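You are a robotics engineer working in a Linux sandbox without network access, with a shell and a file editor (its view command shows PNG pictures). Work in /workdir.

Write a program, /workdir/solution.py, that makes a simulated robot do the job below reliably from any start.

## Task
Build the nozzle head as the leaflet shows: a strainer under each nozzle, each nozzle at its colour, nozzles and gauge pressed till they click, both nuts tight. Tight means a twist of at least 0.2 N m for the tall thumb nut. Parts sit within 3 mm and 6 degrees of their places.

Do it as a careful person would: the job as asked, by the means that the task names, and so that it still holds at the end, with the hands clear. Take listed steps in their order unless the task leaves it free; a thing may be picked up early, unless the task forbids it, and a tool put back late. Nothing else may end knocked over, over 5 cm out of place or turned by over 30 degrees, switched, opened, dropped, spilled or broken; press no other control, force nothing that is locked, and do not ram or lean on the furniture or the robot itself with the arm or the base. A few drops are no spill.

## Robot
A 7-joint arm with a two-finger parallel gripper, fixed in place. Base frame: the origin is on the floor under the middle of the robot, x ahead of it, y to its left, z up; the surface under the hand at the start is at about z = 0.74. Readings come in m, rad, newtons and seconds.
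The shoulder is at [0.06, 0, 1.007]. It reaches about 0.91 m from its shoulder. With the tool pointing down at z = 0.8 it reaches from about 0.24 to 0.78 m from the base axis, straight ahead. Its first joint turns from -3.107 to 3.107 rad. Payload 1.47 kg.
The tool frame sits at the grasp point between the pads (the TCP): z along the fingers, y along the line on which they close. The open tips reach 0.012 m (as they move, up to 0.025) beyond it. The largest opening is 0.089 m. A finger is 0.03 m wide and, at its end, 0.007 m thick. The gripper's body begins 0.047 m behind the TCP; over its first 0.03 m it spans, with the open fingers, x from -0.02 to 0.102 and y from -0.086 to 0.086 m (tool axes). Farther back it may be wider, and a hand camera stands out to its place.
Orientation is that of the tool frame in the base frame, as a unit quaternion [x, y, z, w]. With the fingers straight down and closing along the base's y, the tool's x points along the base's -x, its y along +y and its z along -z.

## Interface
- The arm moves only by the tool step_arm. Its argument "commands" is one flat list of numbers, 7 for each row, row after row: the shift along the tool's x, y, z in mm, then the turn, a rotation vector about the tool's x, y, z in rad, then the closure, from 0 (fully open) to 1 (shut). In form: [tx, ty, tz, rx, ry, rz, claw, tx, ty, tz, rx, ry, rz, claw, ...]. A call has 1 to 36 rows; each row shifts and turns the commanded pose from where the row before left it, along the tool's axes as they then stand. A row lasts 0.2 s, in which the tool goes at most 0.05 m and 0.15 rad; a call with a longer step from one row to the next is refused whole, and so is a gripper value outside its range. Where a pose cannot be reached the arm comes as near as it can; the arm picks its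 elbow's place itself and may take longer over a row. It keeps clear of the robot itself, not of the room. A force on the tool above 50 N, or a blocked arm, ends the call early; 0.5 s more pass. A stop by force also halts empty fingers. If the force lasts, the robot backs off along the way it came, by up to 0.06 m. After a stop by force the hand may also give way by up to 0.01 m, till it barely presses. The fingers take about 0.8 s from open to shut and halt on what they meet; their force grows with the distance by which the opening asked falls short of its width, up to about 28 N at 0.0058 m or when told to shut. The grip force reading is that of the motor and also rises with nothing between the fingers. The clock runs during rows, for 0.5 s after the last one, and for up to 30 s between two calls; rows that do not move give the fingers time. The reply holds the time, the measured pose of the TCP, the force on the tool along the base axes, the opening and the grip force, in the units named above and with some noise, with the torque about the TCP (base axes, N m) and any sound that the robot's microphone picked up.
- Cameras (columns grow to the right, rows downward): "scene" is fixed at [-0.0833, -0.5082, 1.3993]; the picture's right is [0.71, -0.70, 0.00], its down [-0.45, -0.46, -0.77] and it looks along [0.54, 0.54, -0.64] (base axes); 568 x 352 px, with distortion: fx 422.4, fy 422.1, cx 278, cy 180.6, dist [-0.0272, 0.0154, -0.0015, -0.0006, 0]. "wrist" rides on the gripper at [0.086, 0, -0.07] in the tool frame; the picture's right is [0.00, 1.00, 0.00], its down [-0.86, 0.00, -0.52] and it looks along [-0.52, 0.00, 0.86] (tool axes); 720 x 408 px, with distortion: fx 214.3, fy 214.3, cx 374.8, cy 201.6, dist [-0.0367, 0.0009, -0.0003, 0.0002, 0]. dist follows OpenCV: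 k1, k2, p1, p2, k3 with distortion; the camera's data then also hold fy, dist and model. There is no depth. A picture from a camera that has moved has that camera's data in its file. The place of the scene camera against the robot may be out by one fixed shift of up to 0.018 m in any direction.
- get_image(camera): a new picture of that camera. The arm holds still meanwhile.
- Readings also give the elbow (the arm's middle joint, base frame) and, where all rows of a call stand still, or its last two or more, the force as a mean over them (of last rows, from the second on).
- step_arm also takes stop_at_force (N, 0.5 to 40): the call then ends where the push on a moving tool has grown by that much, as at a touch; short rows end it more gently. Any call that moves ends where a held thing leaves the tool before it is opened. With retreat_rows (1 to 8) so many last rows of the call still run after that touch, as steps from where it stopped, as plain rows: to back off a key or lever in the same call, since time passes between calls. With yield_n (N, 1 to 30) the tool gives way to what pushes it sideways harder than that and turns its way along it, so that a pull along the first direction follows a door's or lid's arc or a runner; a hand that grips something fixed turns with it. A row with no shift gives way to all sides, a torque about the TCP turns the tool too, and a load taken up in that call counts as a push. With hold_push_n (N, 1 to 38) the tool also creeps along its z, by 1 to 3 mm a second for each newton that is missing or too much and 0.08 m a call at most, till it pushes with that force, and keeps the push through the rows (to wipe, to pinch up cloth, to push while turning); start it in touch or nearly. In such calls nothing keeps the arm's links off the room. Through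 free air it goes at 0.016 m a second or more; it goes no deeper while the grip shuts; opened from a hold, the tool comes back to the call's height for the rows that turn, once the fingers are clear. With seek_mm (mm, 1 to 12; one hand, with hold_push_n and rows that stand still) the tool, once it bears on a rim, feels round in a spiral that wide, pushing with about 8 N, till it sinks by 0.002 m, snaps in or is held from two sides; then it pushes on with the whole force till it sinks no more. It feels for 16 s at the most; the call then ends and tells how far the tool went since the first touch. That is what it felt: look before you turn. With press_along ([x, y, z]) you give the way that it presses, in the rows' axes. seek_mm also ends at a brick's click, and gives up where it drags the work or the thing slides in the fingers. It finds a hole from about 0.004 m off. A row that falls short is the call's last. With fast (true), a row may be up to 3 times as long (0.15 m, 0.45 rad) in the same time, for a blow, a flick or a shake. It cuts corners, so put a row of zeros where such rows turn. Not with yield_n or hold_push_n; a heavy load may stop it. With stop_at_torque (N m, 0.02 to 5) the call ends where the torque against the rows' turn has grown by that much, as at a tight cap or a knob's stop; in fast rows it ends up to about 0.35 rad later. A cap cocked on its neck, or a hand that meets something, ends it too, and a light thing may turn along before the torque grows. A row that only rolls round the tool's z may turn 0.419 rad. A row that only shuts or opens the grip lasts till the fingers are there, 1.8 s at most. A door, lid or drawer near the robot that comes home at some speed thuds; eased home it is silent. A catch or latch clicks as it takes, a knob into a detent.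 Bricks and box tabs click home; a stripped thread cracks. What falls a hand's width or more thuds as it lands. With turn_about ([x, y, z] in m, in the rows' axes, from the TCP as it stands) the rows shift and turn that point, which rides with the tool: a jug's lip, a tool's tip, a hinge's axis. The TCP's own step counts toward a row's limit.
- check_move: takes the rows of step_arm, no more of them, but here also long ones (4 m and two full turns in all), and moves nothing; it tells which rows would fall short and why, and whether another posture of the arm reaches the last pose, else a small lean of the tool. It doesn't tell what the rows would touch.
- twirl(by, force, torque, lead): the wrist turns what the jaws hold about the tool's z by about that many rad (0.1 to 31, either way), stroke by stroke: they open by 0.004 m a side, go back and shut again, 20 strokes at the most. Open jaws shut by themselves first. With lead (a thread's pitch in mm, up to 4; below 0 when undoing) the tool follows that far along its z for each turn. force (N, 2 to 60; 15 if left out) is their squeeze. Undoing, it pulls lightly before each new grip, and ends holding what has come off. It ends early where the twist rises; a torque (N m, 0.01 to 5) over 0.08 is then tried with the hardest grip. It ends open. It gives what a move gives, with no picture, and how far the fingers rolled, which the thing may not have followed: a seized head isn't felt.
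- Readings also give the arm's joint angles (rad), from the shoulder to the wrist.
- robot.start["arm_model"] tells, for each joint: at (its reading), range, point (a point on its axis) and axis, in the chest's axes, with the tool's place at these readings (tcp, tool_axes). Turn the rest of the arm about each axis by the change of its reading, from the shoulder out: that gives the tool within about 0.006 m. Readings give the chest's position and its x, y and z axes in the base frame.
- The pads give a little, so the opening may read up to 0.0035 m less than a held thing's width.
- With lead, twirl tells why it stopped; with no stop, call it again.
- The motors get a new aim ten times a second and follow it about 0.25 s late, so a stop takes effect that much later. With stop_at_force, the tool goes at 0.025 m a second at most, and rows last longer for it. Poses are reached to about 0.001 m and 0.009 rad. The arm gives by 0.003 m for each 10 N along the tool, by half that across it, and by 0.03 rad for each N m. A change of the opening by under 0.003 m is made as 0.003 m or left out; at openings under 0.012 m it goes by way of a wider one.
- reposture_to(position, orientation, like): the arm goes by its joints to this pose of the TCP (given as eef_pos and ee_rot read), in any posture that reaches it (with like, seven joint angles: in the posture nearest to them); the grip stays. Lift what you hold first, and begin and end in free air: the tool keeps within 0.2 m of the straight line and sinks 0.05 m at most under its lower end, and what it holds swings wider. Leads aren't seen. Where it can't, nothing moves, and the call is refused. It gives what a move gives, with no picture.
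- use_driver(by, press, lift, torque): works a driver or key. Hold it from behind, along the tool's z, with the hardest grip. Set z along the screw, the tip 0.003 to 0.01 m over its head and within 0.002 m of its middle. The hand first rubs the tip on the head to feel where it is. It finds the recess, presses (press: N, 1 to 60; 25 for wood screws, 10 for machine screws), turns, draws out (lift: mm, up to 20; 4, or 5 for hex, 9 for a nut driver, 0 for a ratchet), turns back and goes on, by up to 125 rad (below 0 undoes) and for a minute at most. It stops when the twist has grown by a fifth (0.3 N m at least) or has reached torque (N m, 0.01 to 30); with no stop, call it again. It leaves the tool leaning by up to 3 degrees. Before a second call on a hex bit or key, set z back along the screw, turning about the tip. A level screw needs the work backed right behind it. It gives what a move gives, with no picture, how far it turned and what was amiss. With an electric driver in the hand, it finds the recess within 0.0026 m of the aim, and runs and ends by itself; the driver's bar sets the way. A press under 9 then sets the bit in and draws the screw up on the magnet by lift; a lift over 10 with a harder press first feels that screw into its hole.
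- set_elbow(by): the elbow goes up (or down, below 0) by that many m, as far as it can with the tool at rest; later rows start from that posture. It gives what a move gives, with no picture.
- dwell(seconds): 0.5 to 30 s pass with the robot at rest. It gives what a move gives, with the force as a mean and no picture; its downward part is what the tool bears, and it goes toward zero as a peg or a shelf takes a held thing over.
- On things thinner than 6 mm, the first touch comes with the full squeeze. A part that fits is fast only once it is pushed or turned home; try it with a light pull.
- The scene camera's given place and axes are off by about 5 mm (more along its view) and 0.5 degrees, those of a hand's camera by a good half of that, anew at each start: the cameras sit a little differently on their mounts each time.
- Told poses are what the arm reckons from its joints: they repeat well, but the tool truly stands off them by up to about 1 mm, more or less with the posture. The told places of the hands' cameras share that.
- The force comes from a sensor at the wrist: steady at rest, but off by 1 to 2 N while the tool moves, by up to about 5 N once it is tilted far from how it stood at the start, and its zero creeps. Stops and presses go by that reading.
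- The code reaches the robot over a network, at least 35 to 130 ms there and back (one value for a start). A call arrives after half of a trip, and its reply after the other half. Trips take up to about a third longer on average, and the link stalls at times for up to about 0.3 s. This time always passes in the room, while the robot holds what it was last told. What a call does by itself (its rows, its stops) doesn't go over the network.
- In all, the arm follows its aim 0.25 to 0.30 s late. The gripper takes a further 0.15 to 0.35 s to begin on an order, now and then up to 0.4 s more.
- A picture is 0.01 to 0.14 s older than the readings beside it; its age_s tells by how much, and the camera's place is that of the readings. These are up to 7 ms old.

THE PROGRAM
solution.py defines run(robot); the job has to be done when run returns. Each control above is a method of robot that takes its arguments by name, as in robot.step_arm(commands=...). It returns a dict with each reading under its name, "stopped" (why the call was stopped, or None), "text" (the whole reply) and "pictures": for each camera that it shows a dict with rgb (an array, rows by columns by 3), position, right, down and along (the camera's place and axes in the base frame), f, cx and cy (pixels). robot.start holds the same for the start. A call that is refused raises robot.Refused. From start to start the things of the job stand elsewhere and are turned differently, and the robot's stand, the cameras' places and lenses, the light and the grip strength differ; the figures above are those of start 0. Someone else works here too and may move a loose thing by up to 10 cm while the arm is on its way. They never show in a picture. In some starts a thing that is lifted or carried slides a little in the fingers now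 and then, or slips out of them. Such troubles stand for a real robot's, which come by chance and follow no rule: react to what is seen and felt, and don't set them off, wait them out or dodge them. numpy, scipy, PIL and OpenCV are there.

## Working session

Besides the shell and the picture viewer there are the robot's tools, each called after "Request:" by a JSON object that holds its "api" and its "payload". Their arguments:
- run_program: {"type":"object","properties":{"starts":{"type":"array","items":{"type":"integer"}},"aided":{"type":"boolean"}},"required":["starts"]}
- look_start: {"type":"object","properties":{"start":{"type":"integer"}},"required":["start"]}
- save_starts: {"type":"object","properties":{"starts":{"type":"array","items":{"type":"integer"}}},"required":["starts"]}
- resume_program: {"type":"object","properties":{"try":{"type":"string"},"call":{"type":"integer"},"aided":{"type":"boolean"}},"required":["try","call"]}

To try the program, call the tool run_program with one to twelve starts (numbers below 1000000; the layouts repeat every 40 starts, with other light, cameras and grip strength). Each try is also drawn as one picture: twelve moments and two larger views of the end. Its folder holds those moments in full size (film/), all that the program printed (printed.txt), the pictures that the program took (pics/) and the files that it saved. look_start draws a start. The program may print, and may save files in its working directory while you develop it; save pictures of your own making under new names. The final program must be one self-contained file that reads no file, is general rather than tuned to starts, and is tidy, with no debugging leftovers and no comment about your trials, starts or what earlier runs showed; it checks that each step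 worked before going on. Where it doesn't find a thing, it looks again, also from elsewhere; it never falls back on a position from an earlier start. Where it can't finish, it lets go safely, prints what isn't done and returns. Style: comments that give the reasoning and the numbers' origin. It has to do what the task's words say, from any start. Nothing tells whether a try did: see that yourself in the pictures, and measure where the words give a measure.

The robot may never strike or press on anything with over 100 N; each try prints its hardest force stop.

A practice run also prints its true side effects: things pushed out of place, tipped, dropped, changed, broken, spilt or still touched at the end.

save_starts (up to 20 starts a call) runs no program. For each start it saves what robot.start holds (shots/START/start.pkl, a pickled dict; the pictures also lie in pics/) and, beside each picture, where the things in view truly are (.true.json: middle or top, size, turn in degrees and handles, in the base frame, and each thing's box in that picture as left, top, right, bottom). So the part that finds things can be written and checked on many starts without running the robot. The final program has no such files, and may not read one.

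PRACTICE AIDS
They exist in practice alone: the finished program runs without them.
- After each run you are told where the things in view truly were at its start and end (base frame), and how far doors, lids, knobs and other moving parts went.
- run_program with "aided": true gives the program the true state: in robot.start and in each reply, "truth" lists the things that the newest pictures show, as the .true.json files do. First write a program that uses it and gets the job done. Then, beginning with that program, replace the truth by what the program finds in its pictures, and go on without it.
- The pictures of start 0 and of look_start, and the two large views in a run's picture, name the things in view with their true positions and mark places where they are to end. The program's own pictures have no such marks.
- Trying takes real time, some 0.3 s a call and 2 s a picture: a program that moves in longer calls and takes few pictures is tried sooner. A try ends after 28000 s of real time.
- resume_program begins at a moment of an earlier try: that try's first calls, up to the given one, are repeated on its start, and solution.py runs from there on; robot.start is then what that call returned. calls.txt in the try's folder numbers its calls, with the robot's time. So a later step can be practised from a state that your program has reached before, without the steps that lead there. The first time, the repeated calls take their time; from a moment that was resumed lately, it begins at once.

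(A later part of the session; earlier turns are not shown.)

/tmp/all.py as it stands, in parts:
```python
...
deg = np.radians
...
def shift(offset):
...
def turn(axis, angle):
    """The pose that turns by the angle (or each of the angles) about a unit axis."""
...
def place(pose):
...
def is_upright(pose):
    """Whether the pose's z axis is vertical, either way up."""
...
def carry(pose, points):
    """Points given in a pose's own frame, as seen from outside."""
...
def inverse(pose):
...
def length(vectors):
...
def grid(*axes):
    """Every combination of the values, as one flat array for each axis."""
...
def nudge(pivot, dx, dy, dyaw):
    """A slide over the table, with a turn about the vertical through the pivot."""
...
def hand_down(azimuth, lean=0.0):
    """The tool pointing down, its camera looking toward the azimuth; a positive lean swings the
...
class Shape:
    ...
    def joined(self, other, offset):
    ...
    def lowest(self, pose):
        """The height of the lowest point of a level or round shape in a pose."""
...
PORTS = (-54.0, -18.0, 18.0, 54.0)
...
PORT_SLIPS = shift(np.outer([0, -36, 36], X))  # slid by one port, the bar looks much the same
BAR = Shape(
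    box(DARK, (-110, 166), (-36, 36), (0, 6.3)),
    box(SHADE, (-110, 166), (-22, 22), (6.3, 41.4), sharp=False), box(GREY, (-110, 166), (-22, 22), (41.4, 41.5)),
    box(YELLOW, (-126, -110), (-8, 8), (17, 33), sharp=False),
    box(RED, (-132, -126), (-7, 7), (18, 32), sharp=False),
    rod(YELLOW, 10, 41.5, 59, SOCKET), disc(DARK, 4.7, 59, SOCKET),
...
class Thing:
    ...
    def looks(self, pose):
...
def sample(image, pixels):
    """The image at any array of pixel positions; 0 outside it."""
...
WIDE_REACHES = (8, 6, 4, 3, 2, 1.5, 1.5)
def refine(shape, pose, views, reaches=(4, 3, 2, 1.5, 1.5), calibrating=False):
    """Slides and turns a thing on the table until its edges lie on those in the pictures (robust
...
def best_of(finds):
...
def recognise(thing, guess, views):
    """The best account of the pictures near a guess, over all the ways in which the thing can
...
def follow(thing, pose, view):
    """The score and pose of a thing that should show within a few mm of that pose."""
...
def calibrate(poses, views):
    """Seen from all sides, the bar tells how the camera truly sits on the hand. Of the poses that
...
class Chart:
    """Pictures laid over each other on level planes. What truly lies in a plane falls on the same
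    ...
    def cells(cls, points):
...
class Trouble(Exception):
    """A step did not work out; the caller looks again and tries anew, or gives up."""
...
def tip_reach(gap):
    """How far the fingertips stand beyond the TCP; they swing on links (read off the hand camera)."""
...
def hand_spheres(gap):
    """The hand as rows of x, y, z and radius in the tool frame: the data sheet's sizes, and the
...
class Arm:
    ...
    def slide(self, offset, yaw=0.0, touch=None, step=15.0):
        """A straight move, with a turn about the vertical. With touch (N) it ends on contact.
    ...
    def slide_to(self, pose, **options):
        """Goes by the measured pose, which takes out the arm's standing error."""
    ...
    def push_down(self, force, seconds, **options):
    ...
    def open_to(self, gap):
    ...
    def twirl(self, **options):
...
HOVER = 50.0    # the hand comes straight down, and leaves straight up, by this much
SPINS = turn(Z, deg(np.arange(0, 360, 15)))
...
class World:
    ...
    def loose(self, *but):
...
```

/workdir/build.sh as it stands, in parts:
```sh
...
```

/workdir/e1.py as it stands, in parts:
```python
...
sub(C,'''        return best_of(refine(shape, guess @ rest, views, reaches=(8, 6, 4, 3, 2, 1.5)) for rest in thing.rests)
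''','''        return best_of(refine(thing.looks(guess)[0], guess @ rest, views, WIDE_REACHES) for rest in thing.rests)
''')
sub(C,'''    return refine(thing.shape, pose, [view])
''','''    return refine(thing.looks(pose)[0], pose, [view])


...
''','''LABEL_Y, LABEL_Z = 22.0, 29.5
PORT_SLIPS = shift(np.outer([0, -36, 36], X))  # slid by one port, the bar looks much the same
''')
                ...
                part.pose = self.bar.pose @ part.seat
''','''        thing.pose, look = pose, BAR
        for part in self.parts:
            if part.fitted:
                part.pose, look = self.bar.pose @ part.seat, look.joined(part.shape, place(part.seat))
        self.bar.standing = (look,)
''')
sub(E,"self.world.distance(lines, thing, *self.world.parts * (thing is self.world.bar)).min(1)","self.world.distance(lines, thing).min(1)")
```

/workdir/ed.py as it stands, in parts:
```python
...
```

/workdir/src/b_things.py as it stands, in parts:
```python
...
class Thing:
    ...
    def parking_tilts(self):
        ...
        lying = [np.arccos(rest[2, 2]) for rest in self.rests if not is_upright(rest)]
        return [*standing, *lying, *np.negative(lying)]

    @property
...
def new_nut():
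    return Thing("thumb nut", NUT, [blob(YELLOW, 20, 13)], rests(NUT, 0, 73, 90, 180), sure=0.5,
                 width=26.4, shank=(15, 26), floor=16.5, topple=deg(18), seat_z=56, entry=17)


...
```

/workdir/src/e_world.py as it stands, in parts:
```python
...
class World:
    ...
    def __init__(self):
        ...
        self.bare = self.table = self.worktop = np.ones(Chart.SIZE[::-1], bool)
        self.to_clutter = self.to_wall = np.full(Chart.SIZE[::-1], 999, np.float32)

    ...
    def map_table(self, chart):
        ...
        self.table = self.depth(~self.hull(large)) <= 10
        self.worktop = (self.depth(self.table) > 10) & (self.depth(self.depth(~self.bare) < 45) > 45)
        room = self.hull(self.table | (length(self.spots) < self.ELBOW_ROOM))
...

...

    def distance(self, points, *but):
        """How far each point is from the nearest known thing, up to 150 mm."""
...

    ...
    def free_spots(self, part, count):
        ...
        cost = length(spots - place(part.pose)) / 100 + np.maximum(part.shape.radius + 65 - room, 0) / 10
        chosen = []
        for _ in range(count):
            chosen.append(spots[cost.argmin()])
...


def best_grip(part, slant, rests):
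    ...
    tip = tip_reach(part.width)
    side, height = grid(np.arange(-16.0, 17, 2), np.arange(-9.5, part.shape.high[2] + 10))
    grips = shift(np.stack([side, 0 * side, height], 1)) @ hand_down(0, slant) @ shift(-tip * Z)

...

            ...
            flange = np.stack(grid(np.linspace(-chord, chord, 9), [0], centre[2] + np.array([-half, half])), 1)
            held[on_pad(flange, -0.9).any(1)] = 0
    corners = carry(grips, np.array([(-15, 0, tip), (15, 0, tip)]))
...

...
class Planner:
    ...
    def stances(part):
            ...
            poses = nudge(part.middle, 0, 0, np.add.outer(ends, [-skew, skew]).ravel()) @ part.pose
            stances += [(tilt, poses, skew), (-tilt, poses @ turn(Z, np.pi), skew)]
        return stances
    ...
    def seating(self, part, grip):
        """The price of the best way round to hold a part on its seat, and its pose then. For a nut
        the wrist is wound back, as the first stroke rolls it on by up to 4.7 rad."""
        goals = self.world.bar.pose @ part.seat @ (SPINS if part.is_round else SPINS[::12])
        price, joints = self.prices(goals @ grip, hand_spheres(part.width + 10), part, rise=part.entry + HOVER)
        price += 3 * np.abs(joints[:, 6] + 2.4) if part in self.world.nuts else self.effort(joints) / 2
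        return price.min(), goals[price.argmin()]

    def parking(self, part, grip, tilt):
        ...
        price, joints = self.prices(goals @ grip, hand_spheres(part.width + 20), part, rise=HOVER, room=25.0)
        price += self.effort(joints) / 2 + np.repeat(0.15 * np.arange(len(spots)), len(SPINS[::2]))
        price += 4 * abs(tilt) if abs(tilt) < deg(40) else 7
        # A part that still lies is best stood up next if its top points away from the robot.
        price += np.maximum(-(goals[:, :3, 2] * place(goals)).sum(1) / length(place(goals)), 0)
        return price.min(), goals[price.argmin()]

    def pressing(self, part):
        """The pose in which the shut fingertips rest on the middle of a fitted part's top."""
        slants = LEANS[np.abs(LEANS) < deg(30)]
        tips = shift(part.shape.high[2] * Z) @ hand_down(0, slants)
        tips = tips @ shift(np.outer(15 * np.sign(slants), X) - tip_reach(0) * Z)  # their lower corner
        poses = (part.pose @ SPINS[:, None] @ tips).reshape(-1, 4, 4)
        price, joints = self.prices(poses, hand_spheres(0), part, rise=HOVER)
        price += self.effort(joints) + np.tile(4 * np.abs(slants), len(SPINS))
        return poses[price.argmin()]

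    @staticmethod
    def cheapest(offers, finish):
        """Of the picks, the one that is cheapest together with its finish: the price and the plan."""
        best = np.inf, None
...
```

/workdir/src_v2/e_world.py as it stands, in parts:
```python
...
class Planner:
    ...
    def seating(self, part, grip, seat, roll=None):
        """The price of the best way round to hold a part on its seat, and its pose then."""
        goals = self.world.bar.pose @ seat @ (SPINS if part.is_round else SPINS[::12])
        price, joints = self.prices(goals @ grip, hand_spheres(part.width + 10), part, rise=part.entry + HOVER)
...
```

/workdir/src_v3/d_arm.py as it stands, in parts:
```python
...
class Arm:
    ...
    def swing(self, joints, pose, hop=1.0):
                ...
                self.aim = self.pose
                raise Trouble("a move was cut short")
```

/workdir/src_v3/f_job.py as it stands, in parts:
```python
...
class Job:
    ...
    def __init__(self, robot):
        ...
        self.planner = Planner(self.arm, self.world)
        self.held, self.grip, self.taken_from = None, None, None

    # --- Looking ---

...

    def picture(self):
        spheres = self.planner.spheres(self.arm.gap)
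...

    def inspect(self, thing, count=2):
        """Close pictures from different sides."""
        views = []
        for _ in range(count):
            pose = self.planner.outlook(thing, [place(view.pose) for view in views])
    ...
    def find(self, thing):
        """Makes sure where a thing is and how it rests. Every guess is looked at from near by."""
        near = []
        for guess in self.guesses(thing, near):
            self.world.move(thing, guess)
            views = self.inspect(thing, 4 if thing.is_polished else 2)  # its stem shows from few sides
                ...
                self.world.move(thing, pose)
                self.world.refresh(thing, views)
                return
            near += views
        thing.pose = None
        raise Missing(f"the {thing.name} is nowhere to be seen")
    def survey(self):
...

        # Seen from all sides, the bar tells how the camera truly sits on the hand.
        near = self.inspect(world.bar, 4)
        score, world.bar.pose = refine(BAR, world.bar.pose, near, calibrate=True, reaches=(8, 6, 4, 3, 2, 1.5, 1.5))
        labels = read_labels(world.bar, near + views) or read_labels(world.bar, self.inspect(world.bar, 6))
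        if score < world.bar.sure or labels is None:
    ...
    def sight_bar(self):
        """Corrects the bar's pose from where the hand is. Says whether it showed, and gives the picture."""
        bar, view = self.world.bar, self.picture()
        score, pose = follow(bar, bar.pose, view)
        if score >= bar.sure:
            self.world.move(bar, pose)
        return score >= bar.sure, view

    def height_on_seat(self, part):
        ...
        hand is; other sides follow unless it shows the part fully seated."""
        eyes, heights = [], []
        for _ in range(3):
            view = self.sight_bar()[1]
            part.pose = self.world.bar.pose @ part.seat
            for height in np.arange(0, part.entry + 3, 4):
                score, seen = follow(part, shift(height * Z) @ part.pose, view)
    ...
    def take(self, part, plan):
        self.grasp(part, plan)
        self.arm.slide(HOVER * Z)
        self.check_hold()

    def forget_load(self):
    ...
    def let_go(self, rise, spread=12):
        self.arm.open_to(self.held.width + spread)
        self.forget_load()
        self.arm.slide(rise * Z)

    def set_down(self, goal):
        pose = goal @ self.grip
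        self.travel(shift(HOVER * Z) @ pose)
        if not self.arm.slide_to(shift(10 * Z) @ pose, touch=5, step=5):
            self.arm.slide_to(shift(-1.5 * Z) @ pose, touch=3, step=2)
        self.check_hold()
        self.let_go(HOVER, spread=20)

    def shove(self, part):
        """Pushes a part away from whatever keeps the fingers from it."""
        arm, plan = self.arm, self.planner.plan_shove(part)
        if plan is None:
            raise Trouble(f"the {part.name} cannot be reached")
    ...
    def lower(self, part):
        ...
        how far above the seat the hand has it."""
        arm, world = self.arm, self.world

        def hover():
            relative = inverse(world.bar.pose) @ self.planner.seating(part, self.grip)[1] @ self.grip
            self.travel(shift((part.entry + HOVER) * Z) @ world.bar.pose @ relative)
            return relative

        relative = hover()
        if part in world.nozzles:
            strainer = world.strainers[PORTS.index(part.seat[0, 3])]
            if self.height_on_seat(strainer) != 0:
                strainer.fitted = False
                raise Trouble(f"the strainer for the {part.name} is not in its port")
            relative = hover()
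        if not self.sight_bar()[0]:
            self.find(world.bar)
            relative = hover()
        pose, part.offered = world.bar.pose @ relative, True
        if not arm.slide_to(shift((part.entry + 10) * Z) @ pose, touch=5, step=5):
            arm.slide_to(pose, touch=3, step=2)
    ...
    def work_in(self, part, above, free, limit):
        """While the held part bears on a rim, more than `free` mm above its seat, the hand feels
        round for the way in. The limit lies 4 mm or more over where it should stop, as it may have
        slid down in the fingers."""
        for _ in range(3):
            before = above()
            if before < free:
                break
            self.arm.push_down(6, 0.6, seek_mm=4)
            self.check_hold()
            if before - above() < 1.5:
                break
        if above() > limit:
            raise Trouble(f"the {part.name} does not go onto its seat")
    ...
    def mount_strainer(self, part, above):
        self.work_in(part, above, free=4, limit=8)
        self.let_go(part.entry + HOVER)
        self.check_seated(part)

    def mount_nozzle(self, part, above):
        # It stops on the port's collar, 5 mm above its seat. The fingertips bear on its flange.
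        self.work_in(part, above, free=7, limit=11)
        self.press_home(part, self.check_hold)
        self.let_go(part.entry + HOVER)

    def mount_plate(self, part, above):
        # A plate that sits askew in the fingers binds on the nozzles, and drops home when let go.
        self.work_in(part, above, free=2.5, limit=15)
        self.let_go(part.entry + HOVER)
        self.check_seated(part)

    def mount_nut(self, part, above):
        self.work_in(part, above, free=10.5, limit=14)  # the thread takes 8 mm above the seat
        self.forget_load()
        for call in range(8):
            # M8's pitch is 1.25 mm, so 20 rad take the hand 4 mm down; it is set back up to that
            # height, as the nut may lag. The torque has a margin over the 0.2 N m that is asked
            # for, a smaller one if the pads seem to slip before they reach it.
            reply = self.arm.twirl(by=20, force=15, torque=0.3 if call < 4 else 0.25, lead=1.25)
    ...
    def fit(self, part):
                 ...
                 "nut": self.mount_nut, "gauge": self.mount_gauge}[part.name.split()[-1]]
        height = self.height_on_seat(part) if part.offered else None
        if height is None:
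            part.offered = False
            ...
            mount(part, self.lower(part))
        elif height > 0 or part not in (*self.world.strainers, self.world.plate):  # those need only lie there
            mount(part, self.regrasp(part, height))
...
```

```bash
cd /workdir && cat > e2.py <<'EOF'
from ed import *
sub(C,'''        return best_of(refine(thing.looks(guess)[0], guess @ rest, views, WIDE_REACHES) for rest in thing.rests)
''','''        return best_of(refine(look, guess @ rest, views, WIDE_REACHES)
                       for rest in thing.rests for look in thing.looks(guess))
''')
sub(C,'''    return refine(thing.looks(pose)[0], pose, [view])
''','''    return best_of(refine(look, pose, [view]) for look in thing.looks(pose))
''')
sub(E,'''        thing.pose, look = pose, BAR
        for part in self.parts:
            if part.fitted:
                part.pose, look = self.bar.pose @ part.seat, look.joined(part.shape, place(part.seat))
        self.bar.standing = (look,)
''','''        """The fitted parts go with the bar and belong to its look; one that was offered may, too."""
        thing.pose, look = pose, BAR
        for part in self.parts:
            if part.fitted:
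                part.pose, look = self.bar.pose @ part.seat, look.joined(part.shape, place(part.seat))
        self.bar.standing = [look] + [look.joined(part.shape, place(part.seat))
                                      for part in self.loose() if part.offered]
''')
# --- table's edge
sub(E,'''        self.to_clutter = self.to_wall = np.full(''','''        self.to_clutter = self.to_wall = self.to_edge = np.full(''')
sub(E,'''        self.worktop = (self.depth(self.table) > 10) &''','''        self.to_edge = self.depth(self.table)
        self.worktop = (self.to_edge > 10) &''')
sub(E,'''    def distance(self, points, *but):''','''    def brink(self, points):
        """The price of having a part over these points: one that falls may roll for 200 mm."""
        return np.maximum(200 - sample(self.to_edge, Chart.cells(points[None]))[0], 0) / 40

    def distance(self, points, *but):''')
sub(E,'''        chosen = []
''','''        cost, chosen = cost + self.brink(spots), []
''')
sub(E,'''            held[on_pad(flange, -0.9).any(1)] = 0''','''            held[on_pad(flange, -2.2).any(1)] = 0''')
sub(E,'''    side, height = grid(np.arange(-16.0, 17, 2), np.arange(-9.5, part.shape.high[2] + 10))''','''    side, height = grid(np.arange(-16.0, 17), np.arange(-9.5, part.shape.high[2] + 10))''')
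sub(E,'''        """The price of the best way round to hold a part on its seat, and its pose then. For a nut
        the wrist is wound back, as the first stroke rolls it on by up to 4.7 rad."""
''','''        """The price of the best way round to hold a part on its seat, and its pose then."""
''')
sub(E,'''        price += 3 * np.abs(joints[:, 6] + 2.4) if part in self.world.nuts else self.effort(joints) / 2
        return price.min(), goals[price.argmin()]
''','''        price += self.effort(joints) / 2
        return price.min(), goals[price.argmin()]

    def lifting(self, clear):
        """The move that takes a part, just lifted clear by so much, up to the hovering height. Near
        the table's edge it leads inward as well, as far as there is room."""
        bearing, reach = grid(deg(np.arange(0, 360, 20)), [0, 40, 80])
        moves = reach[:, None] * turn(Z, bearing)[:, :3, 0] + (HOVER - clear) * Z
        price = np.max([self.prices(shift(share * moves) @ self.arm.aim, self.spheres(self.arm.gap))[0]
                        for share in (0.15, 0.3, 0.5, 0.75, 1.0)], 0)
        return moves[np.argmin(2 * price + self.world.brink(place(self.arm.aim) + moves) + reach / 100)]

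    def twirling(self, nut):
        """The pose in which the pads take a nut's head, wherever it is on the thread, and stay above
        the nozzles as they turn. The wrist is wound back, as a first stroke may roll it on by 4.7 rad."""
        poses = nut.pose @ SPINS @ hand_down(0) @ shift(-(20 + tip_reach(nut.width)) * Z)
        price, joints = self.prices(poses, hand_spheres(nut.width + 14), nut, rise=HOVER)
        return poses[np.argmin(price + 3 * np.abs(joints[:, 6] + 2.4))]
''')
sub(B,"width=26.4, shank=(15, 26), floor=16.5,","width=26.4, shank=(15, 26), floor=5,")
sub(D,'''                raise Trouble("a move was cut short")''','''                raise Trouble(reply["stopped"] or "a move fell short")''')
# --- job
sub(F,'''        self.held, self.grip, self.taken_from = None, None, None
''','''        self.held, self.grip, self.taken_from = None, None, None
        self.bar_astray = False
''')
sub(F,'''    def inspect(self, thing, count=2):
        """Close pictures from different sides."""
        views = []
''','''    def inspect(self, thing, count, views=()):
        """Adds so many close pictures from different sides to the given ones."""
        views = list(views)
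''')
sub(F,'''        near = []
        for guess in self.guesses(thing, near):
''','''        near, before = [], thing.pose
        for guess in self.guesses(thing, near):
''')
sub(F,'''                self.world.refresh(thing, views)
                return
''','''                self.world.refresh(thing, views)
                thing.fumbled &= before is not None and length(place(pose) - place(before)) < 5
                return
''')
sub(F,'''        # Seen from all sides, the bar tells how the camera truly sits on the hand.
        near = self.inspect(world.bar, 4)
        score, world.bar.pose = refine(BAR, world.bar.pose, near, calibrate=True, reaches=(8, 6, 4, 3, 2, 1.5, 1.5))
''','''        near = self.inspect(world.bar, 4)
        score, world.bar.pose = calibrate([*world.bar.pose @ PORT_SLIPS, *world.bar.pose @ SPINS[12] @ PORT_SLIPS], near)
''')
sub(F,'''        """Corrects the bar's pose from where the hand is. Says whether it showed, and gives the picture."""
        bar, view = self.world.bar, self.picture()
        score, pose = follow(bar, bar.pose, view)
        if score >= bar.sure:
            self.world.move(bar, pose)
        return score >= bar.sure, view
''','''        """Corrects the bar's pose from where the hand is, and gives that picture. If the bar does
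        not show well in it, other sides are tried."""
        bar, views = self.world.bar, [self.picture()]
        score, pose = follow(bar, bar.pose, views[0])
        for _ in range(3):
            if score < 1.2 * bar.sure:
                views = self.inspect(bar, 1, views)
                score, pose = recognise(bar, bar.spot, views[1:])
        if score < bar.sure:
            self.bar_astray = True
            raise Trouble("the bar is no longer where it was")
        self.world.move(bar, pose)
        return views[0]
''')
sub(F,'''        eyes, heights = [], []
        for _ in range(3):
            view = self.sight_bar()[1]
''','''        eyes, heights = [], []
        self.world.move(part, self.world.bar.pose @ part.seat)
        for _ in range(3):
            view = self.sight_bar()
''')
sub(F,'''        self.grasp(part, plan)
        self.arm.slide(HOVER * Z)
        self.check_hold()
''','''        clear = 10 if part.level < 5 else 25  # of the table, or of a block's hole
        self.grasp(part, plan)
        self.arm.slide(clear * Z)
        self.check_hold()
        self.arm.slide(self.planner.lifting(clear), step=10)
        self.check_hold()
''')
sub(F,'''        def hover():
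            relative = inverse(world.bar.pose) @ self.planner.seating(part, self.grip)[1] @ self.grip
            self.travel(shift((part.entry + HOVER) * Z) @ world.bar.pose @ relative)
            return relative

        relative = hover()
        if part in world.nozzles:
            strainer = world.strainers[PORTS.index(part.seat[0, 3])]
            if self.height_on_seat(strainer) != 0:
                strainer.fitted = False
                raise Trouble(f"the strainer for the {part.name} is not in its port")
            relative = hover()
        if not self.sight_bar()[0]:
            self.find(world.bar)
            relative = hover()
        pose, part.offered = world.bar.pose @ relative, True
''','''        relative = inverse(world.bar.pose) @ self.planner.seating(part, self.grip)[1] @ self.grip
        above_seat = shift((part.entry + HOVER) * Z)
        self.travel(above_seat @ world.bar.pose @ relative)
        if part in world.nozzles:
            strainer = world.strainers[PORTS.index(part.seat[0, 3])]
            if self.height_on_seat(strainer) != 0:
                strainer.fitted = False
                raise Trouble(f"the strainer for the {part.name} is not in its port")
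        else:
            self.sight_bar()
        pose, part.offered = world.bar.pose @ relative, True
        self.return_to(above_seat @ pose)
''')
sub(F,'''        arm, world = self.arm, self.world

        relative''','''        arm, world = self.arm, self.world
        relative''')
sub(F,'''    def picture(self):''','''    def return_to(self, pose):
        """Travels to the pose unless the hand is all but there."""
        if length(carry(pose, 50 * np.eye(3)) - carry(self.arm.pose, 50 * np.eye(3))).max() > 4:
            self.travel(pose)

    def picture(self):''')
sub(F,'''        """While the held part bears on a rim, more than `free` mm above its seat, the hand feels
        round for the way in. The limit lies 4 mm or more over where it should stop, as it may have
        slid down in the fingers."""
        for _ in range(3):
            before = above()
            if before < free:
                break
            self.arm.push_down(6, 0.6, seek_mm=4)
            self.check_hold()
            if before - above() < 1.5:
                break
''','''        """While the held part bears on a rim, more than `free` mm above its seat, the hand feels
        round for the way in. A plain push comes first, since feeling round in a hole drags the bar.
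        The limit lies 4 mm or more over where it should stop, as it may have slid in the fingers."""
        for _ in range(3):
            before = above()
            for seek in ({}, {"seek_mm": 4}):
                if above() > free:
                    self.arm.push_down(7, 0.6 if seek else 2, **seek)
                    self.check_hold()
            if before - above() < 1.5:
                break
''')
sub(F,'''        self.forget_load()
        for call in range(8):
            # M8's pitch is 1.25 mm, so 20 rad take the hand 4 mm down; it is set back up to that
            # height, as the nut may lag. The torque has a margin over the 0.2 N m that is asked
            # for, a smaller one if the pads seem to slip before they reach it.
            reply = self.arm.twirl(by=20, force=15, torque=0.3 if call < 4 else 0.25, lead=1.25)
            tight = "rose to the torque" in reply["text"]
            if tight:
                break
            self.arm.slide((3.5 - above()) * Z, step=3)
        self.arm.slide((part.entry + HOVER) * Z)
        if not tight:
            raise Trouble("the nut does not come tight")
        self.check_seated(part)
''','''        self.let_go(part.entry + HOVER)
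        if self.height_on_seat(part) is None:
            raise Trouble("the nut does not show on its stud")
        self.tighten(part)

    def tighten(self, nut):
        arm, pose = self.arm, self.planner.twirling(nut)
        arm.open_to(nut.width + 14)
        self.travel(shift(HOVER * Z) @ pose)
        if arm.slide_to(pose, touch=5, step=4) and arm.pose[2, 3] - pose[2, 3] > 3:
            raise Trouble("something is in the way to the nut")
        for call in range(8):
            # M8's pitch is 1.25 mm, so 20 rad take the hand 4 mm down; it is set back up each time,
            # as the nut may lag. The torque has a margin over the 0.2 N m that is asked for, a
            # smaller one if the pads seem to slip before they reach it.
            reply = arm.twirl(by=20, force=15, torque=0.3 if call < 4 else 0.25, lead=1.25)
            if "rose to the torque" in reply["text"]:
                arm.slide((nut.entry + HOVER) * Z)
                return self.check_seated(nut)
            arm.slide((pose[2, 3] - arm.pose[2, 3]) * Z, step=3)
        raise Trouble("the nut does not come tight")
''')
sub(F,'''        height = self.height_on_seat(part) if part.offered else None
''','''        if self.bar_astray:
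            self.find(self.world.bar)
            self.bar_astray = False
        height = self.height_on_seat(part) if part.offered else None
''')
sub(F,'''        elif height > 0 or part not in''','''        elif part in self.world.nuts and height <= 8:
            self.tighten(part)
        elif height > 0 or part not in''')
EOF
python e2.py && cat t16.py && sed -i "s/^_spy(None,'refine'.*/_spy(None,'calibrate',after=lambda r,p,v:_log('calib %.2f'%r[0],place(v[0].camera.mount).round(1),'moved',(place(r[1])-place(p[0])).round(0)))\n_spy(Planner,'lifting',after=lambda r,*a:_log('  lift',r.round(0)))\n_spy(Job,'tighten',before=lambda j,p:_log('  tighten'))/" wrap.py && grep -n "calib" wrap.py
```

```text
from dev import *
import sys
class FakeRobot: pass
def setup(s):
    r=FakeRobot(); r.start=pickle.load(open(f'shots/{s}/start.pkl','rb')); arm=Arm(r); w=World(); T=T0[s]
    pool=list(w.parts); clutter=np.ones(w.table.shape,np.uint8)
    for t in T:
        n=t['name']
        if n=='manifold bar': w.bar.pose=tpose(t)
        elif n=='leaflet': w.leaflet.pose=w.easel.pose=tpose(t)
        elif 'block' in n or 'rest' in n:
            P=shift(from_base(t['centre']))@turn(Z,deg(t['yaw'])); h=np.array(t['size'])*500
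            cv2.fillConvexPoly(clutter,cv2.convexHull(Chart.cells(carry(P,np.array(list(itertools.product((1,-1),repeat=3)))*h)).astype(np.int32)),0)
        else:
            for p in pool:
                if p.name in n:
                    t=dict(t); t['tilt']={98:97}.get(t['tilt'],t['tilt']); P=tpose(t,p.shape); 
                    z=p.shape.lowest(P); z=min((0,8,12),key=lambda k:abs(k-z)); p.pose=shift((z-p.shape.lowest(P))*Z)@P; pool.remove(p); break
    w.bare=clutter>0; w.map_clutter(); w.assign_seats(list(NOZZLE_COLOURS))
    return arm,w,Planner(arm,w)
def lean(P): return int(round(np.degrees(np.arctan2(P[2,0],-P[2,2]))))
if __name__=='__main__':
  for s in map(int,sys.argv[1:]):
    arm,w,pl=setup(s); out=[]; t0=time.time()
    for part in w.parts:
        if part.pose is None: continue
        o=part.name[:2]
        if w.easel.pose is not None and w.footprints([w.easel],10)[tuple(Chart.cells(part.middle).round().astype(int)[::-1])]: o+=' EASEL!'
        for k in range(4):
            c,p=pl.plan_fitting(part)
            c2,p2=pl.plan_staging(part) if c>5 else (np.inf,None)
            if c<=c2+3 and p: o+=f' F{c:.1f}({lean(p.pick)})'+'!'*int(c>7); break
            if p2 is None: o+=' NONE!!'; break
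            t=np.degrees(np.arccos(np.clip(p2.goal[2,2],-1,1))); o+=f' S{c2:.1f}({lean(p2.pick)},{lean(p2.goal@p2.grip)},t{t:.0f})'+'!'*int(c2>9)
            part.pose=(p2.goal if p2.goal[2,0]<0 else p2.goal@turn(Z,np.pi)) if t>40 else shift(place(p2.goal)*[1,1,0])@part.rests[0]
        if part in w.nuts and p:
            T=nudge(place(p.goal),0,0,-np.linspace(0,5.2,27))@p.goal@p.grip; J,ok=arm.kinematics.solve(T[:1]); J=np.repeat(J,27,0); J[:,6]+=np.linspace(0,5.2,27)
            C,R=pl.body(J,hand_spheres(40)); gap=(w.distance(C,part)-R).min()
            if gap<6 or abs(J[0,6]+2.4)>.3: o+=' sweep%.0f j%.1f!'%(gap,J[0,6])
        part.fitted=True; w.move(w.bar,w.bar.pose); out.append(o)
    print(s,f'{time.time()-t0:.0f}s',' | '.join(out if len(sys.argv)<4 else [o for o in out if '!' in o]),flush=True)
48:_spy(None,'calibrate',after=lambda r,p,v:_log('calib %.2f'%r[0],place(v[0].camera.mount).round(1),'moved',(place(r[1])-place(p[0])).round(0)))
```

```bash
cd /workdir && cat > e3.py <<'EOF'
from ed import *
sub(B,'''        return [*standing, *lying, *np.negative(lying)]
''','''        if any(rest[2, 2] < -0.99 for rest in self.rests):
            lying += [deg(100), deg(110)]  # from its head it cannot be turned farther; it falls on its side
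        return [*standing, *lying, *np.negative(lying)]
''')
sub(B,'''PORT_SLIPS =''','''HALF_TURN = turn(Z, np.pi)
PORT_SLIPS =''')
sub(F,"world.bar.pose @ SPINS[12] @ PORT_SLIPS","world.bar.pose @ HALF_TURN @ PORT_SLIPS")
sub(E,"poses @ turn(Z, np.pi), skew","poses @ HALF_TURN, skew")
EOF
python e3.py; cat > t55.py <<'EOF'
from t16 import *
arm,w,pl=setup(0)
for p in w.parts: p.pose=None
w.bare[:]=True; w.map_clutter(); w.bar.pose=shift([400,150,0])@turn(Z,-.3); w.leaflet.pose=w.easel.pose=None
for name in sys.argv[1:]:
  part=next(p for p in w.parts if name in p.name)
  for rest in part.rests:
    t0=np.degrees(np.arccos(np.clip(rest[2,2],-1,1)))
    if part.shape.lowest(rest)>1: continue
    out=[]
    for r in (230,450,650,780):
      for yaw in ([0] if is_upright(rest) else (0,90,180)):
        part.pose=turn(Z,deg(-30))@shift([r,0,0])@turn(Z,deg(yaw))@rest
        c,p=pl.plan_fitting(part); c2,p2=pl.plan_staging(part) if c>5 else (np.inf,None)
        if c<=c2+3 and p: out.append(f'{r}/{yaw}:F{c:.0f}')
        elif p2: out.append(f'{r}/{yaw}:S{c2:.0f}({lean(p2.pick)},t{np.degrees(np.arccos(np.clip(p2.goal[2,2],-1,1))):.0f})')
        else: out.append(f'{r}/{yaw}:NONE')
    print(name,'%.0f'%t0,' '.join(out),flush=True)
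  part.pose=None
EOF
export OMP_NUM_THREADS=1 OPENBLAS_NUM_THREADS=1; (python t55.py nut red & python t55.py gauge strainer plate; wait)
```

```text
gauge 0 230/0:F1 450/0:F1 650/0:F1 780/0:F2
nut 0 230/0:S2(10,t0) 450/0:F1 650/0:F1 780/0:S2(-20,t0)
gauge 56 230/0:F2 230/90:F2 230/180:S9(-10,t56) 450/0:F2 450/90:F2 450/180:S8(0,t56) 650/0:F2 650/90:F2 650/180:S8(0,t56) 780/0:S9(28,t90) 780/90:NONE 780/180:F2
gauge 90 230/0:F3 230/90:F3 230/180:S8(-10,t100) 450/0:F3 450/90:F3 450/180:S8(0,t90) 650/0:S8(0,t90) 650/90:F3 650/180:S8(0,t90) 780/0:S9(20,t110) 780/90:NONE 780/180:S9(28,t56)
gauge 180 230/0:S10(42,t110) 450/0:S10(58,t110) 650/0:S10(58,t110) 780/0:S10(-32,t110)
strainer 0 230/0:F4 450/0:F3 650/0:F3 780/0:F4
nut 73 230/0:S3(-32,t0) 230/90:S3(-26,t0) 230/180:S9(-10,t90) 450/0:S3(-32,t0) 450/90:S3(-20,t0) 450/180:S9(0,t73) 650/0:S3(-10,t6) 650/90:S3(-26,t0) 650/180:S9(0,t73) 780/0:S9(20,t90) 780/90:NONE 780/180:S4(28,t15)
nut 90 230/0:S4(-32,t6) 230/90:S4(-32,t6) 230/180:S9(-10,t100) 450/0:S3(-32,t0) 450/90:S3(-32,t0) 450/180:S9(0,t90) 650/0:S9(0,t90) 650/90:S3(-32,t0) 650/180:S9(0,t90) 780/0:S9(20,t110) 780/90:NONE 780/180:S9(20,t73)
nut 180 230/0:S11(42,t110) 450/0:S10(58,t110) 650/0:S10(58,t110) 780/0:S11(58,t110)
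strainer 90 230/0:S5(-20,t16) 230/90:S6(-32,t5) 230/180:S5(-20,t16) 450/0:S5(-20,t16) 450/90:S5(-20,t16) 450/180:S5(-20,t16) 650/0:S6(-20,t16) 650/90:S5(-20,t16) 650/180:S6(-20,t16) 780/0:S7(-32,t5) 780/90:S9(58,t0) 780/180:S7(-32,t5)
plate 0 230/0:F4 450/0:F4 650/0:F4 780/0:S4(28,t0)
red 0 230/0:S1(10,t0) 450/0:F1 650/0:F1 780/0:S2(-20,t0)
red 97 230/0:S4(-20,t23) 230/90:S5(-20,t23) 230/180:S9(-10,t97) 450/0:S4(-20,t19) 450/90:S4(-20,t19) 450/180:S8(0,t97) 650/0:S8(0,t97) 650/90:S4(-20,t19) 650/180:S5(-20,t19) 780/0:S9(20,t97) 780/90:S8(58,t8) 780/180:S6(-26,t15)
```

```bash
cd /workdir && python - <<'EOF'
from ed import *
sub(E,"price += 4 * abs(tilt) if abs(tilt) < deg(40) else 7","price += 4 * abs(tilt) if abs(tilt) < deg(40) else 7 + 10 * max(abs(tilt) - deg(97), 0)")
sub('t16.py',"T=nudge(place(p.goal),0,0,-np.linspace(0,5.2,27))@p.goal@p.grip;","part.pose=w.bar.pose@part.seat; T=pl.twirling(part)[None];")
EOF
export OMP_NUM_THREADS=1 OPENBLAS_NUM_THREADS=1; (python t16.py $(seq 0 19) > /tmp/a.txt & python t16.py $(seq 20 39) > /tmp/b.txt; wait); cat /tmp/a.txt /tmp/b.txt | grep '!' | cut -c1-200; cat /tmp/a.txt /tmp/b.txt | wc -l
```

```text
0 28s th F1.5(0) sweep5 j-2.3! | th F1.2(0) sweep5 j-2.4!
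1 18s th F1.3(0) sweep5 j-2.5! | th F1.3(0) sweep5 j-2.5!
2 6s th F1.4(0) sweep5 j-2.7! | th F1.4(0) sweep5 j-2.7!
3 21s th F3.5(0) sweep5 j-2.5! | th F1.3(0) sweep5 j-2.0!
4 21s th F1.3(0) sweep5 j-2.5! | th F1.3(0) sweep5 j-2.1!
5 25s th F1.4(0) sweep5 j-2.4! | th F1.4(0) sweep5 j-2.5!
6 28s th F1.3(0) sweep5 j-2.5! | th F1.3(0) sweep5 j-2.4!
7 16s th F1.4(0) sweep5 j-2.4! | th F1.4(0) sweep5 j-2.3!
8 21s th F1.4(0) sweep5 j-2.4! | th F1.3(0) sweep5 j-2.4!
9 21s th F2.7(0) sweep5 j-2.5! | th F1.4(0) sweep5 j-2.4!
10 29s th F1.3(0) sweep5 j-2.2! | th F1.3(0) sweep5 j-1.8!
11 36s th F1.4(0) sweep5 j-2.8! | th S1.9(10,10,t0) F1.4(0) sweep5 j-2.7!
12 26s th F1.3(0) sweep5 j-2.5! | th F1.3(0) sweep5 j-2.0!
13 24s th F1.6(0) sweep5 j-2.5! | th F1.5(0) sweep5 j-1.8!
14 21s th F1.3(0) sweep5 j-1.9! | th F1.4(0) sweep5 j-2.2!
15 17s th F1.3(0) sweep5 j-2.8! | th F1.4(0) sweep5 j-2.6!
16 16s th F1.3(0) sweep5 j-2.4! | th F1.3(0) sweep5 j-2.4!
17 10s th F1.3(0) sweep5 j-2.5! | th F1.3(0) sweep5 j-2.5!
18 13s th F1.3(0) sweep5 j-2.4! | th F1.3(0) sweep5 j-2.4!
19 17s th F1.4(0) sweep5 j-2.6! | th F1.5(0) sweep5 j-2.6!
20 28s th F1.3(0) sweep5 j-2.4! | th F1.3(0) sweep5 j-1.9!
21 18s th F1.4(0) sweep5 j-2.5! | th F1.4(0) sweep5 j-2.3!
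22 25s th F1.3(0) sweep5 j-2.3! | th F1.3(0) sweep5 j-2.3!
23 18s th F1.3(0) sweep5 j-2.5! | th F1.4(0) sweep5 j-2.4!
24 22s th F1.3(0) sweep5 j-2.5! | th F1.3(0) sweep5 j-2.4!
25 27s th S1.8(10,10,t0) F1.4(0) sweep5 j-1.8! | th F1.4(0) sweep5 j-2.5!
26 28s th F1.4(0) sweep5 j-2.7! | th S2.0(-10,-10,t0) F1.4(0) sweep5 j-2.7!
27 21s th F1.3(0) sweep5 j-2.4! | th F1.3(0) sweep5 j-1.9!
28 22s th F1.3(0) sweep5 j-2.5! | th F1.3(0) sweep5 j-2.5!
29 21s th F1.3(0) sweep5 j-2.3! | th F1.3(0) sweep5 j-2.3!
30 29s th F1.3(0) sweep5 j-2.5! | th F1.3(0) sweep5 j-2.5!
31 30s th S1.8(10,10,t0) F1.4(0) sweep5 j-1.8! | th F1.3(0) sweep5 j-2.3!
32 25s th F1.3(0) sweep5 j-2.3! | th F1.3(0) sweep5 j-1.8!
33 23s ke F8.1(0)! | th F1.4(0) sweep5 j-2.4! | th F1.4(0) sweep5 j-2.3!
34 26s th F1.4(0) sweep5 j-2.4! | th F1.4(0) sweep5 j-2.0!
35 26s ke F8.9(-10)! | th F1.4(0) sweep5 j-2.5! | th F4.3(0) sweep4 j-2.4!
36 25s re S9.5(28,28,t97)! S4.0(-20,58,t19) F1.5(0) | th F1.4(0) sweep5 j-2.3! | th F1.4(0) sweep5 j-2.2!
37 16s th F1.5(0) sweep6 j-2.5! | th F1.4(0) sweep5 j-2.3!
38 18s th F1.5(0) sweep5 j-2.6! | th F1.5(0) sweep5 j-2.2!
39 17s th F2.0(0) sweep5 j-2.6! | th F1.5(0) sweep5 j-2.0!
40
```

```bash
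cd /workdir && ./build.sh dev && (python -m pyflakes solution.py 2>&1 | head); awk 'length>120{print FILENAME": "FNR}' src/*.py
```

```text
1896 solution.py
python3.13: No module named pyflakes
src/c_vision.py: 265
src/f_job.py: 122
```

Request:
{"api": "run_program", "payload": {"starts": [5,7], "aided": true}}

```text
start 5: the program ran to its end; ended at 1767 s after 780 calls; force stops 0; side effects: none; picture: runs/025_start5/film.png
truly, at the start (base frame, m): manifold bar middle [0.438, 0.165, 0.776], turned -174.0 degrees; thimble strainer middle [0.596, 0.531, 0.753], turned 178.0 degrees; thimble strainer middle [0.371, 0.404, 0.753], turned -77.0 degrees; thimble strainer middle [0.624, 0.383, 0.753], turned -2.0 degrees; thimble strainer middle [0.382, 0.245, 0.753], turned -41.0 degrees; keeper plate middle [0.536, -0.195, 0.756], turned -113.0 degrees; green nozzle middle [0.455, 0.295, 0.751], turned 119.0 degrees; red nozzle middle [0.383, 0.588, 0.751], turned 27.0 degrees; blue nozzle middle [0.377, 0.334, 0.751], turned 75.0 degrees; yellow nozzle middle [0.293, 0.477, 0.751], turned -76.0 degrees; tall thumb nut middle [0.32, 0.027, 0.753], turned -142.0 degrees; tall thumb nut middle [0.41, -0.109, 0.753], turned -88.0 degrees; test gauge middle [0.422, -0.041, 0.76], turned 159.0 degrees
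truly, at the end (base frame, m): manifold bar middle [0.436, 0.162, 0.776], turned -173.0 degrees; keeper plate middle [0.453, 0.164, 0.792], turned 7.0 degrees; green nozzle middle [0.506, 0.171, 0.803], turned -120.0 degrees; red nozzle middle [0.471, 0.166, 0.803], turned 81.0 degrees; blue nozzle middle [0.435, 0.162, 0.803], turned -75.0 degrees; yellow nozzle middle [0.399, 0.158, 0.803], turned 111.0 degrees; tall thumb nut middle [0.546, 0.175, 0.809], turned 154.0 degrees; tall thumb nut middle [0.359, 0.153, 0.809], turned -8.0 degrees; test gauge middle [0.308, 0.147, 0.806], turned -57.0 degrees; strainer block middle [0.535, 0.42, 0.748], turned -90.0 degrees; leaflet middle [0.763, 0.146, 0.873], turned -95.0 degrees
Trying again: the held thing left the tool; the commanded pose is now the measured one.
Trying again: the blue nozzle has slipped.
Trying again: the held thing left the tool; the commanded pose is now the measured one.
Trying again: the gauge does not go onto its seat.
Trying again: the held thing left the tool; the commanded pose is now the measured one.
The nozzle head is built.
calls 780 sim 1767 real 2837 cpu 574

start 7: the program ran to its end; ended at 1282 s after 539 calls; force stops 0; side effects: none; picture: runs/025_start7/film.png
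truly, at the start (base frame, m): manifold bar middle [0.463, 0.138, 0.776], turned -137.0 degrees; thimble strainer middle [0.708, 0.498, 0.753], turned -176.0 degrees; thimble strainer middle [0.519, 0.304, 0.753], turned -171.0 degrees; thimble strainer middle [0.49, 0.3, 0.753], turned -19.0 degrees; keeper plate middle [0.691, -0.147, 0.756], turned -62.0 degrees; green nozzle middle [0.454, 0.37, 0.751], turned 68.0 degrees; red nozzle middle [0.408, 0.532, 0.751], turned -98.0 degrees; blue nozzle middle [0.372, 0.307, 0.761], turned -100.0 degrees; yellow nozzle middle [0.432, 0.469, 0.751], turned -115.0 degrees; tall thumb nut middle [0.556, -0.059, 0.753], turned 126.0 degrees; tall thumb nut middle [0.494, -0.145, 0.753], turned 124.0 degrees; test gauge middle [0.369, -0.288, 0.76], turned 108.0 degrees
truly, at the end (base frame, m): manifold bar middle [0.463, 0.138, 0.776], turned -137.0 degrees; keeper plate middle [0.475, 0.149, 0.792], turned 42.0 degrees; green nozzle middle [0.515, 0.186, 0.803], turned -93.0 degrees; red nozzle middle [0.489, 0.162, 0.803], turned -124.0 degrees; blue nozzle middle [0.462, 0.137, 0.803], turned -159.0 degrees; yellow nozzle middle [0.436, 0.113, 0.803], turned -173.0 degrees; tall thumb nut middle [0.406, 0.085, 0.809], turned 119.0 degrees; tall thumb nut middle [0.545, 0.213, 0.809], turned 119.0 degrees; test gauge middle [0.368, 0.05, 0.806], turned 106.0 degrees; gauge block middle [0.465, -0.21, 0.751], turned -90.0 degrees; leaflet middle [0.754, 0.2, 0.873], turned -88.0 degrees; keeper plate rest middle [0.691, -0.147, 0.746], turned -62.0 degrees
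The nozzle head is built.
calls 539 sim 1282 real 1827 cpu 398
```

```bash
cd /workdir && grep -nE '=====|!!!|left the|plan_|lift|SHOVE|REGR|touch above|after seek|calib' runs/025_start5/log.txt | sed -e 's/^[0-9]*://; s/the held thing left the tool; the commanded pose is now the measured one/LEFT/' | tr -s ' ' | cut -c1-110 | awk '{sub(/^\[[ 0-9]*s\]/,""); printf "%s |", $0} /=====/{}' | sed 's/=====/\n/g' | cut -c1-330
```

```text
 calib 0.83 [0.5 3. 6.8] moved [-3. 3. 0.] | 
 strainer -54.0 | plan_fitting 2.9 (0, 0) | lift [80. 0. 40.] | touch above 1.1 | after seek above 1.1 | 
 strainer -18.0 | plan_fitting 2.9 (0, 0) | lift [75. 27. 40.] | touch above 13.1 | after seek above 0.5 | 
 strainer 18.0 | plan_fitting 3.0 (0, 0) | lift [ 0. 0. 40.] | touch above 12.3 | after seek above 0.3 | 
 strainer 54.0 | plan_fitting 4.4 (20, 20) | lift [ 0. 0. 40.] | reposture_to {} | the held thing left the tool [] z 136.0 gap 0.0 F [-1. 1. 0.] | !!! Trying again: LEFT. | 
 strainer 54.0 | plan_fitting inf None | plan_staging 5.2 (20, -54) | lift [ 0. 0. 40.] | 
 strainer 54.0 | plan_fitting 3.1 (0, 0) | lift [31. 26. 40.] | touch above 0.2 | after seek above 0.2 | 
 red nozzle -18.0 | plan_fitting inf None | plan_staging 7.8 (0, 0) | lift [ 61. -51. 40.] | 
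 red nozzle -18.0 | plan_fitting inf None | plan_staging 4.0 (20, -58) | lift [ 0. 0. 40.] | 
 red nozzle -18.0 | plan_fitting 1.4 (0, 0) | lift [38. 14. 40.] | touch above 7.1 | after seek above 4.8 | 
 green nozzle -54.0 | plan_fitting inf None | plan_staging 3.8 (-58, 31) | lift [ 0. 0. 40.] | 
 green nozzle -54.0 | plan_fitting 1.4 (0, 0) | lift [38. 14. 40.] | touch above 9.1 | after seek above 6.9 | 
 blue nozzle 18.0 | plan_fitting inf None | plan_staging 4.1 (20, -58) | lift [61. 51. 40.] | 
 blue nozzle 18.0 | plan_fitting 1.4 (0, 0) | lift [ 0. 0. 40.] | step_arm {} | row 4: the held thing left the tool [] z 83.6 gap 0.0 F [-0. -0. -0.] | !!! Trying again: the blue nozzle has slipped. | 
 blue nozzle 18.0 | plan_fitting inf None | plan_staging 4.2 (20, -58) | lift [40. 0. 40.] | 
 blue nozzle 18.0 | plan_fitting 1.5 (0, 0) | lift [ 0. 0. 40.] | touch above 7.5 | after seek above 5.6 | 
 yellow nozzle 54.0 | plan_fitting inf None | plan_staging 4.4 (20, -58) | lift [80. 0. 40.] | 
 yellow nozzle 54.0 | plan_fitting 1.4 (0, 0) | lift [ 0. 0. 40.] | reposture_to {} | the held thing left the tool ['heard: thud'] z 136.4 gap 0.0 F [-0. -3. 1.] | !!! Trying again: LEFT. | 
 yellow nozzle 54.0 | plan_fitting inf None | plan_staging 8.2 (0, 0) | lift [40. 0. 40.] | 
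 yellow nozzle 54.0 | plan_fitting inf None | plan_staging 4.1 (-58, 31) | lift [20. 35. 40.] | 
 yellow nozzle 54.0 | plan_fitting 1.6 (0, 0) | lift [31. 26. 40.] | touch above 6.8 | after seek above 6.8 | 
 keeper plate 0.0 | plan_fitting 3.1 (0, 0) | lift [ 0. 0. 25.] | touch above 20.8 | after seek above 1.3 | 
 thumb nut -94.0 | plan_fitting 1.2 (0, 0) | lift [80. 0. 40.] | touch above 15.0 | after seek above 7.0 | 
 thumb nut 94.0 | plan_fitting 1.2 (0, 0) | lift [38. 14. 40.] | touch above 14.8 | after seek above 8.1 | 
 gauge 146.0 | plan_fitting 0.8 (0, 0) | lift [ 0. 0. 40.] | touch above 11.7 | !!! Trying again: the gauge does not go onto its seat. | 
 gauge 146.0 | plan_fitting 2.2 (32, -24) | lift [ 0. 0. 40.] | reposture_to {} | the held thing left the tool [] z 123.4 gap 0.0 F [1. 1. 1.] | !!! Trying again: LEFT. | 
 gauge 146.0 | plan_fitting inf None | plan_staging 10.3 (-58, 32) | lift [ 0. 0. 40.] | 
 gauge 146.0 | plan_fitting 3.6 (32, -58) | lift [ 0. 0. 40.] | touch above 11.5 | after seek above 0.5 | !!! The nozzle head is built. |
```

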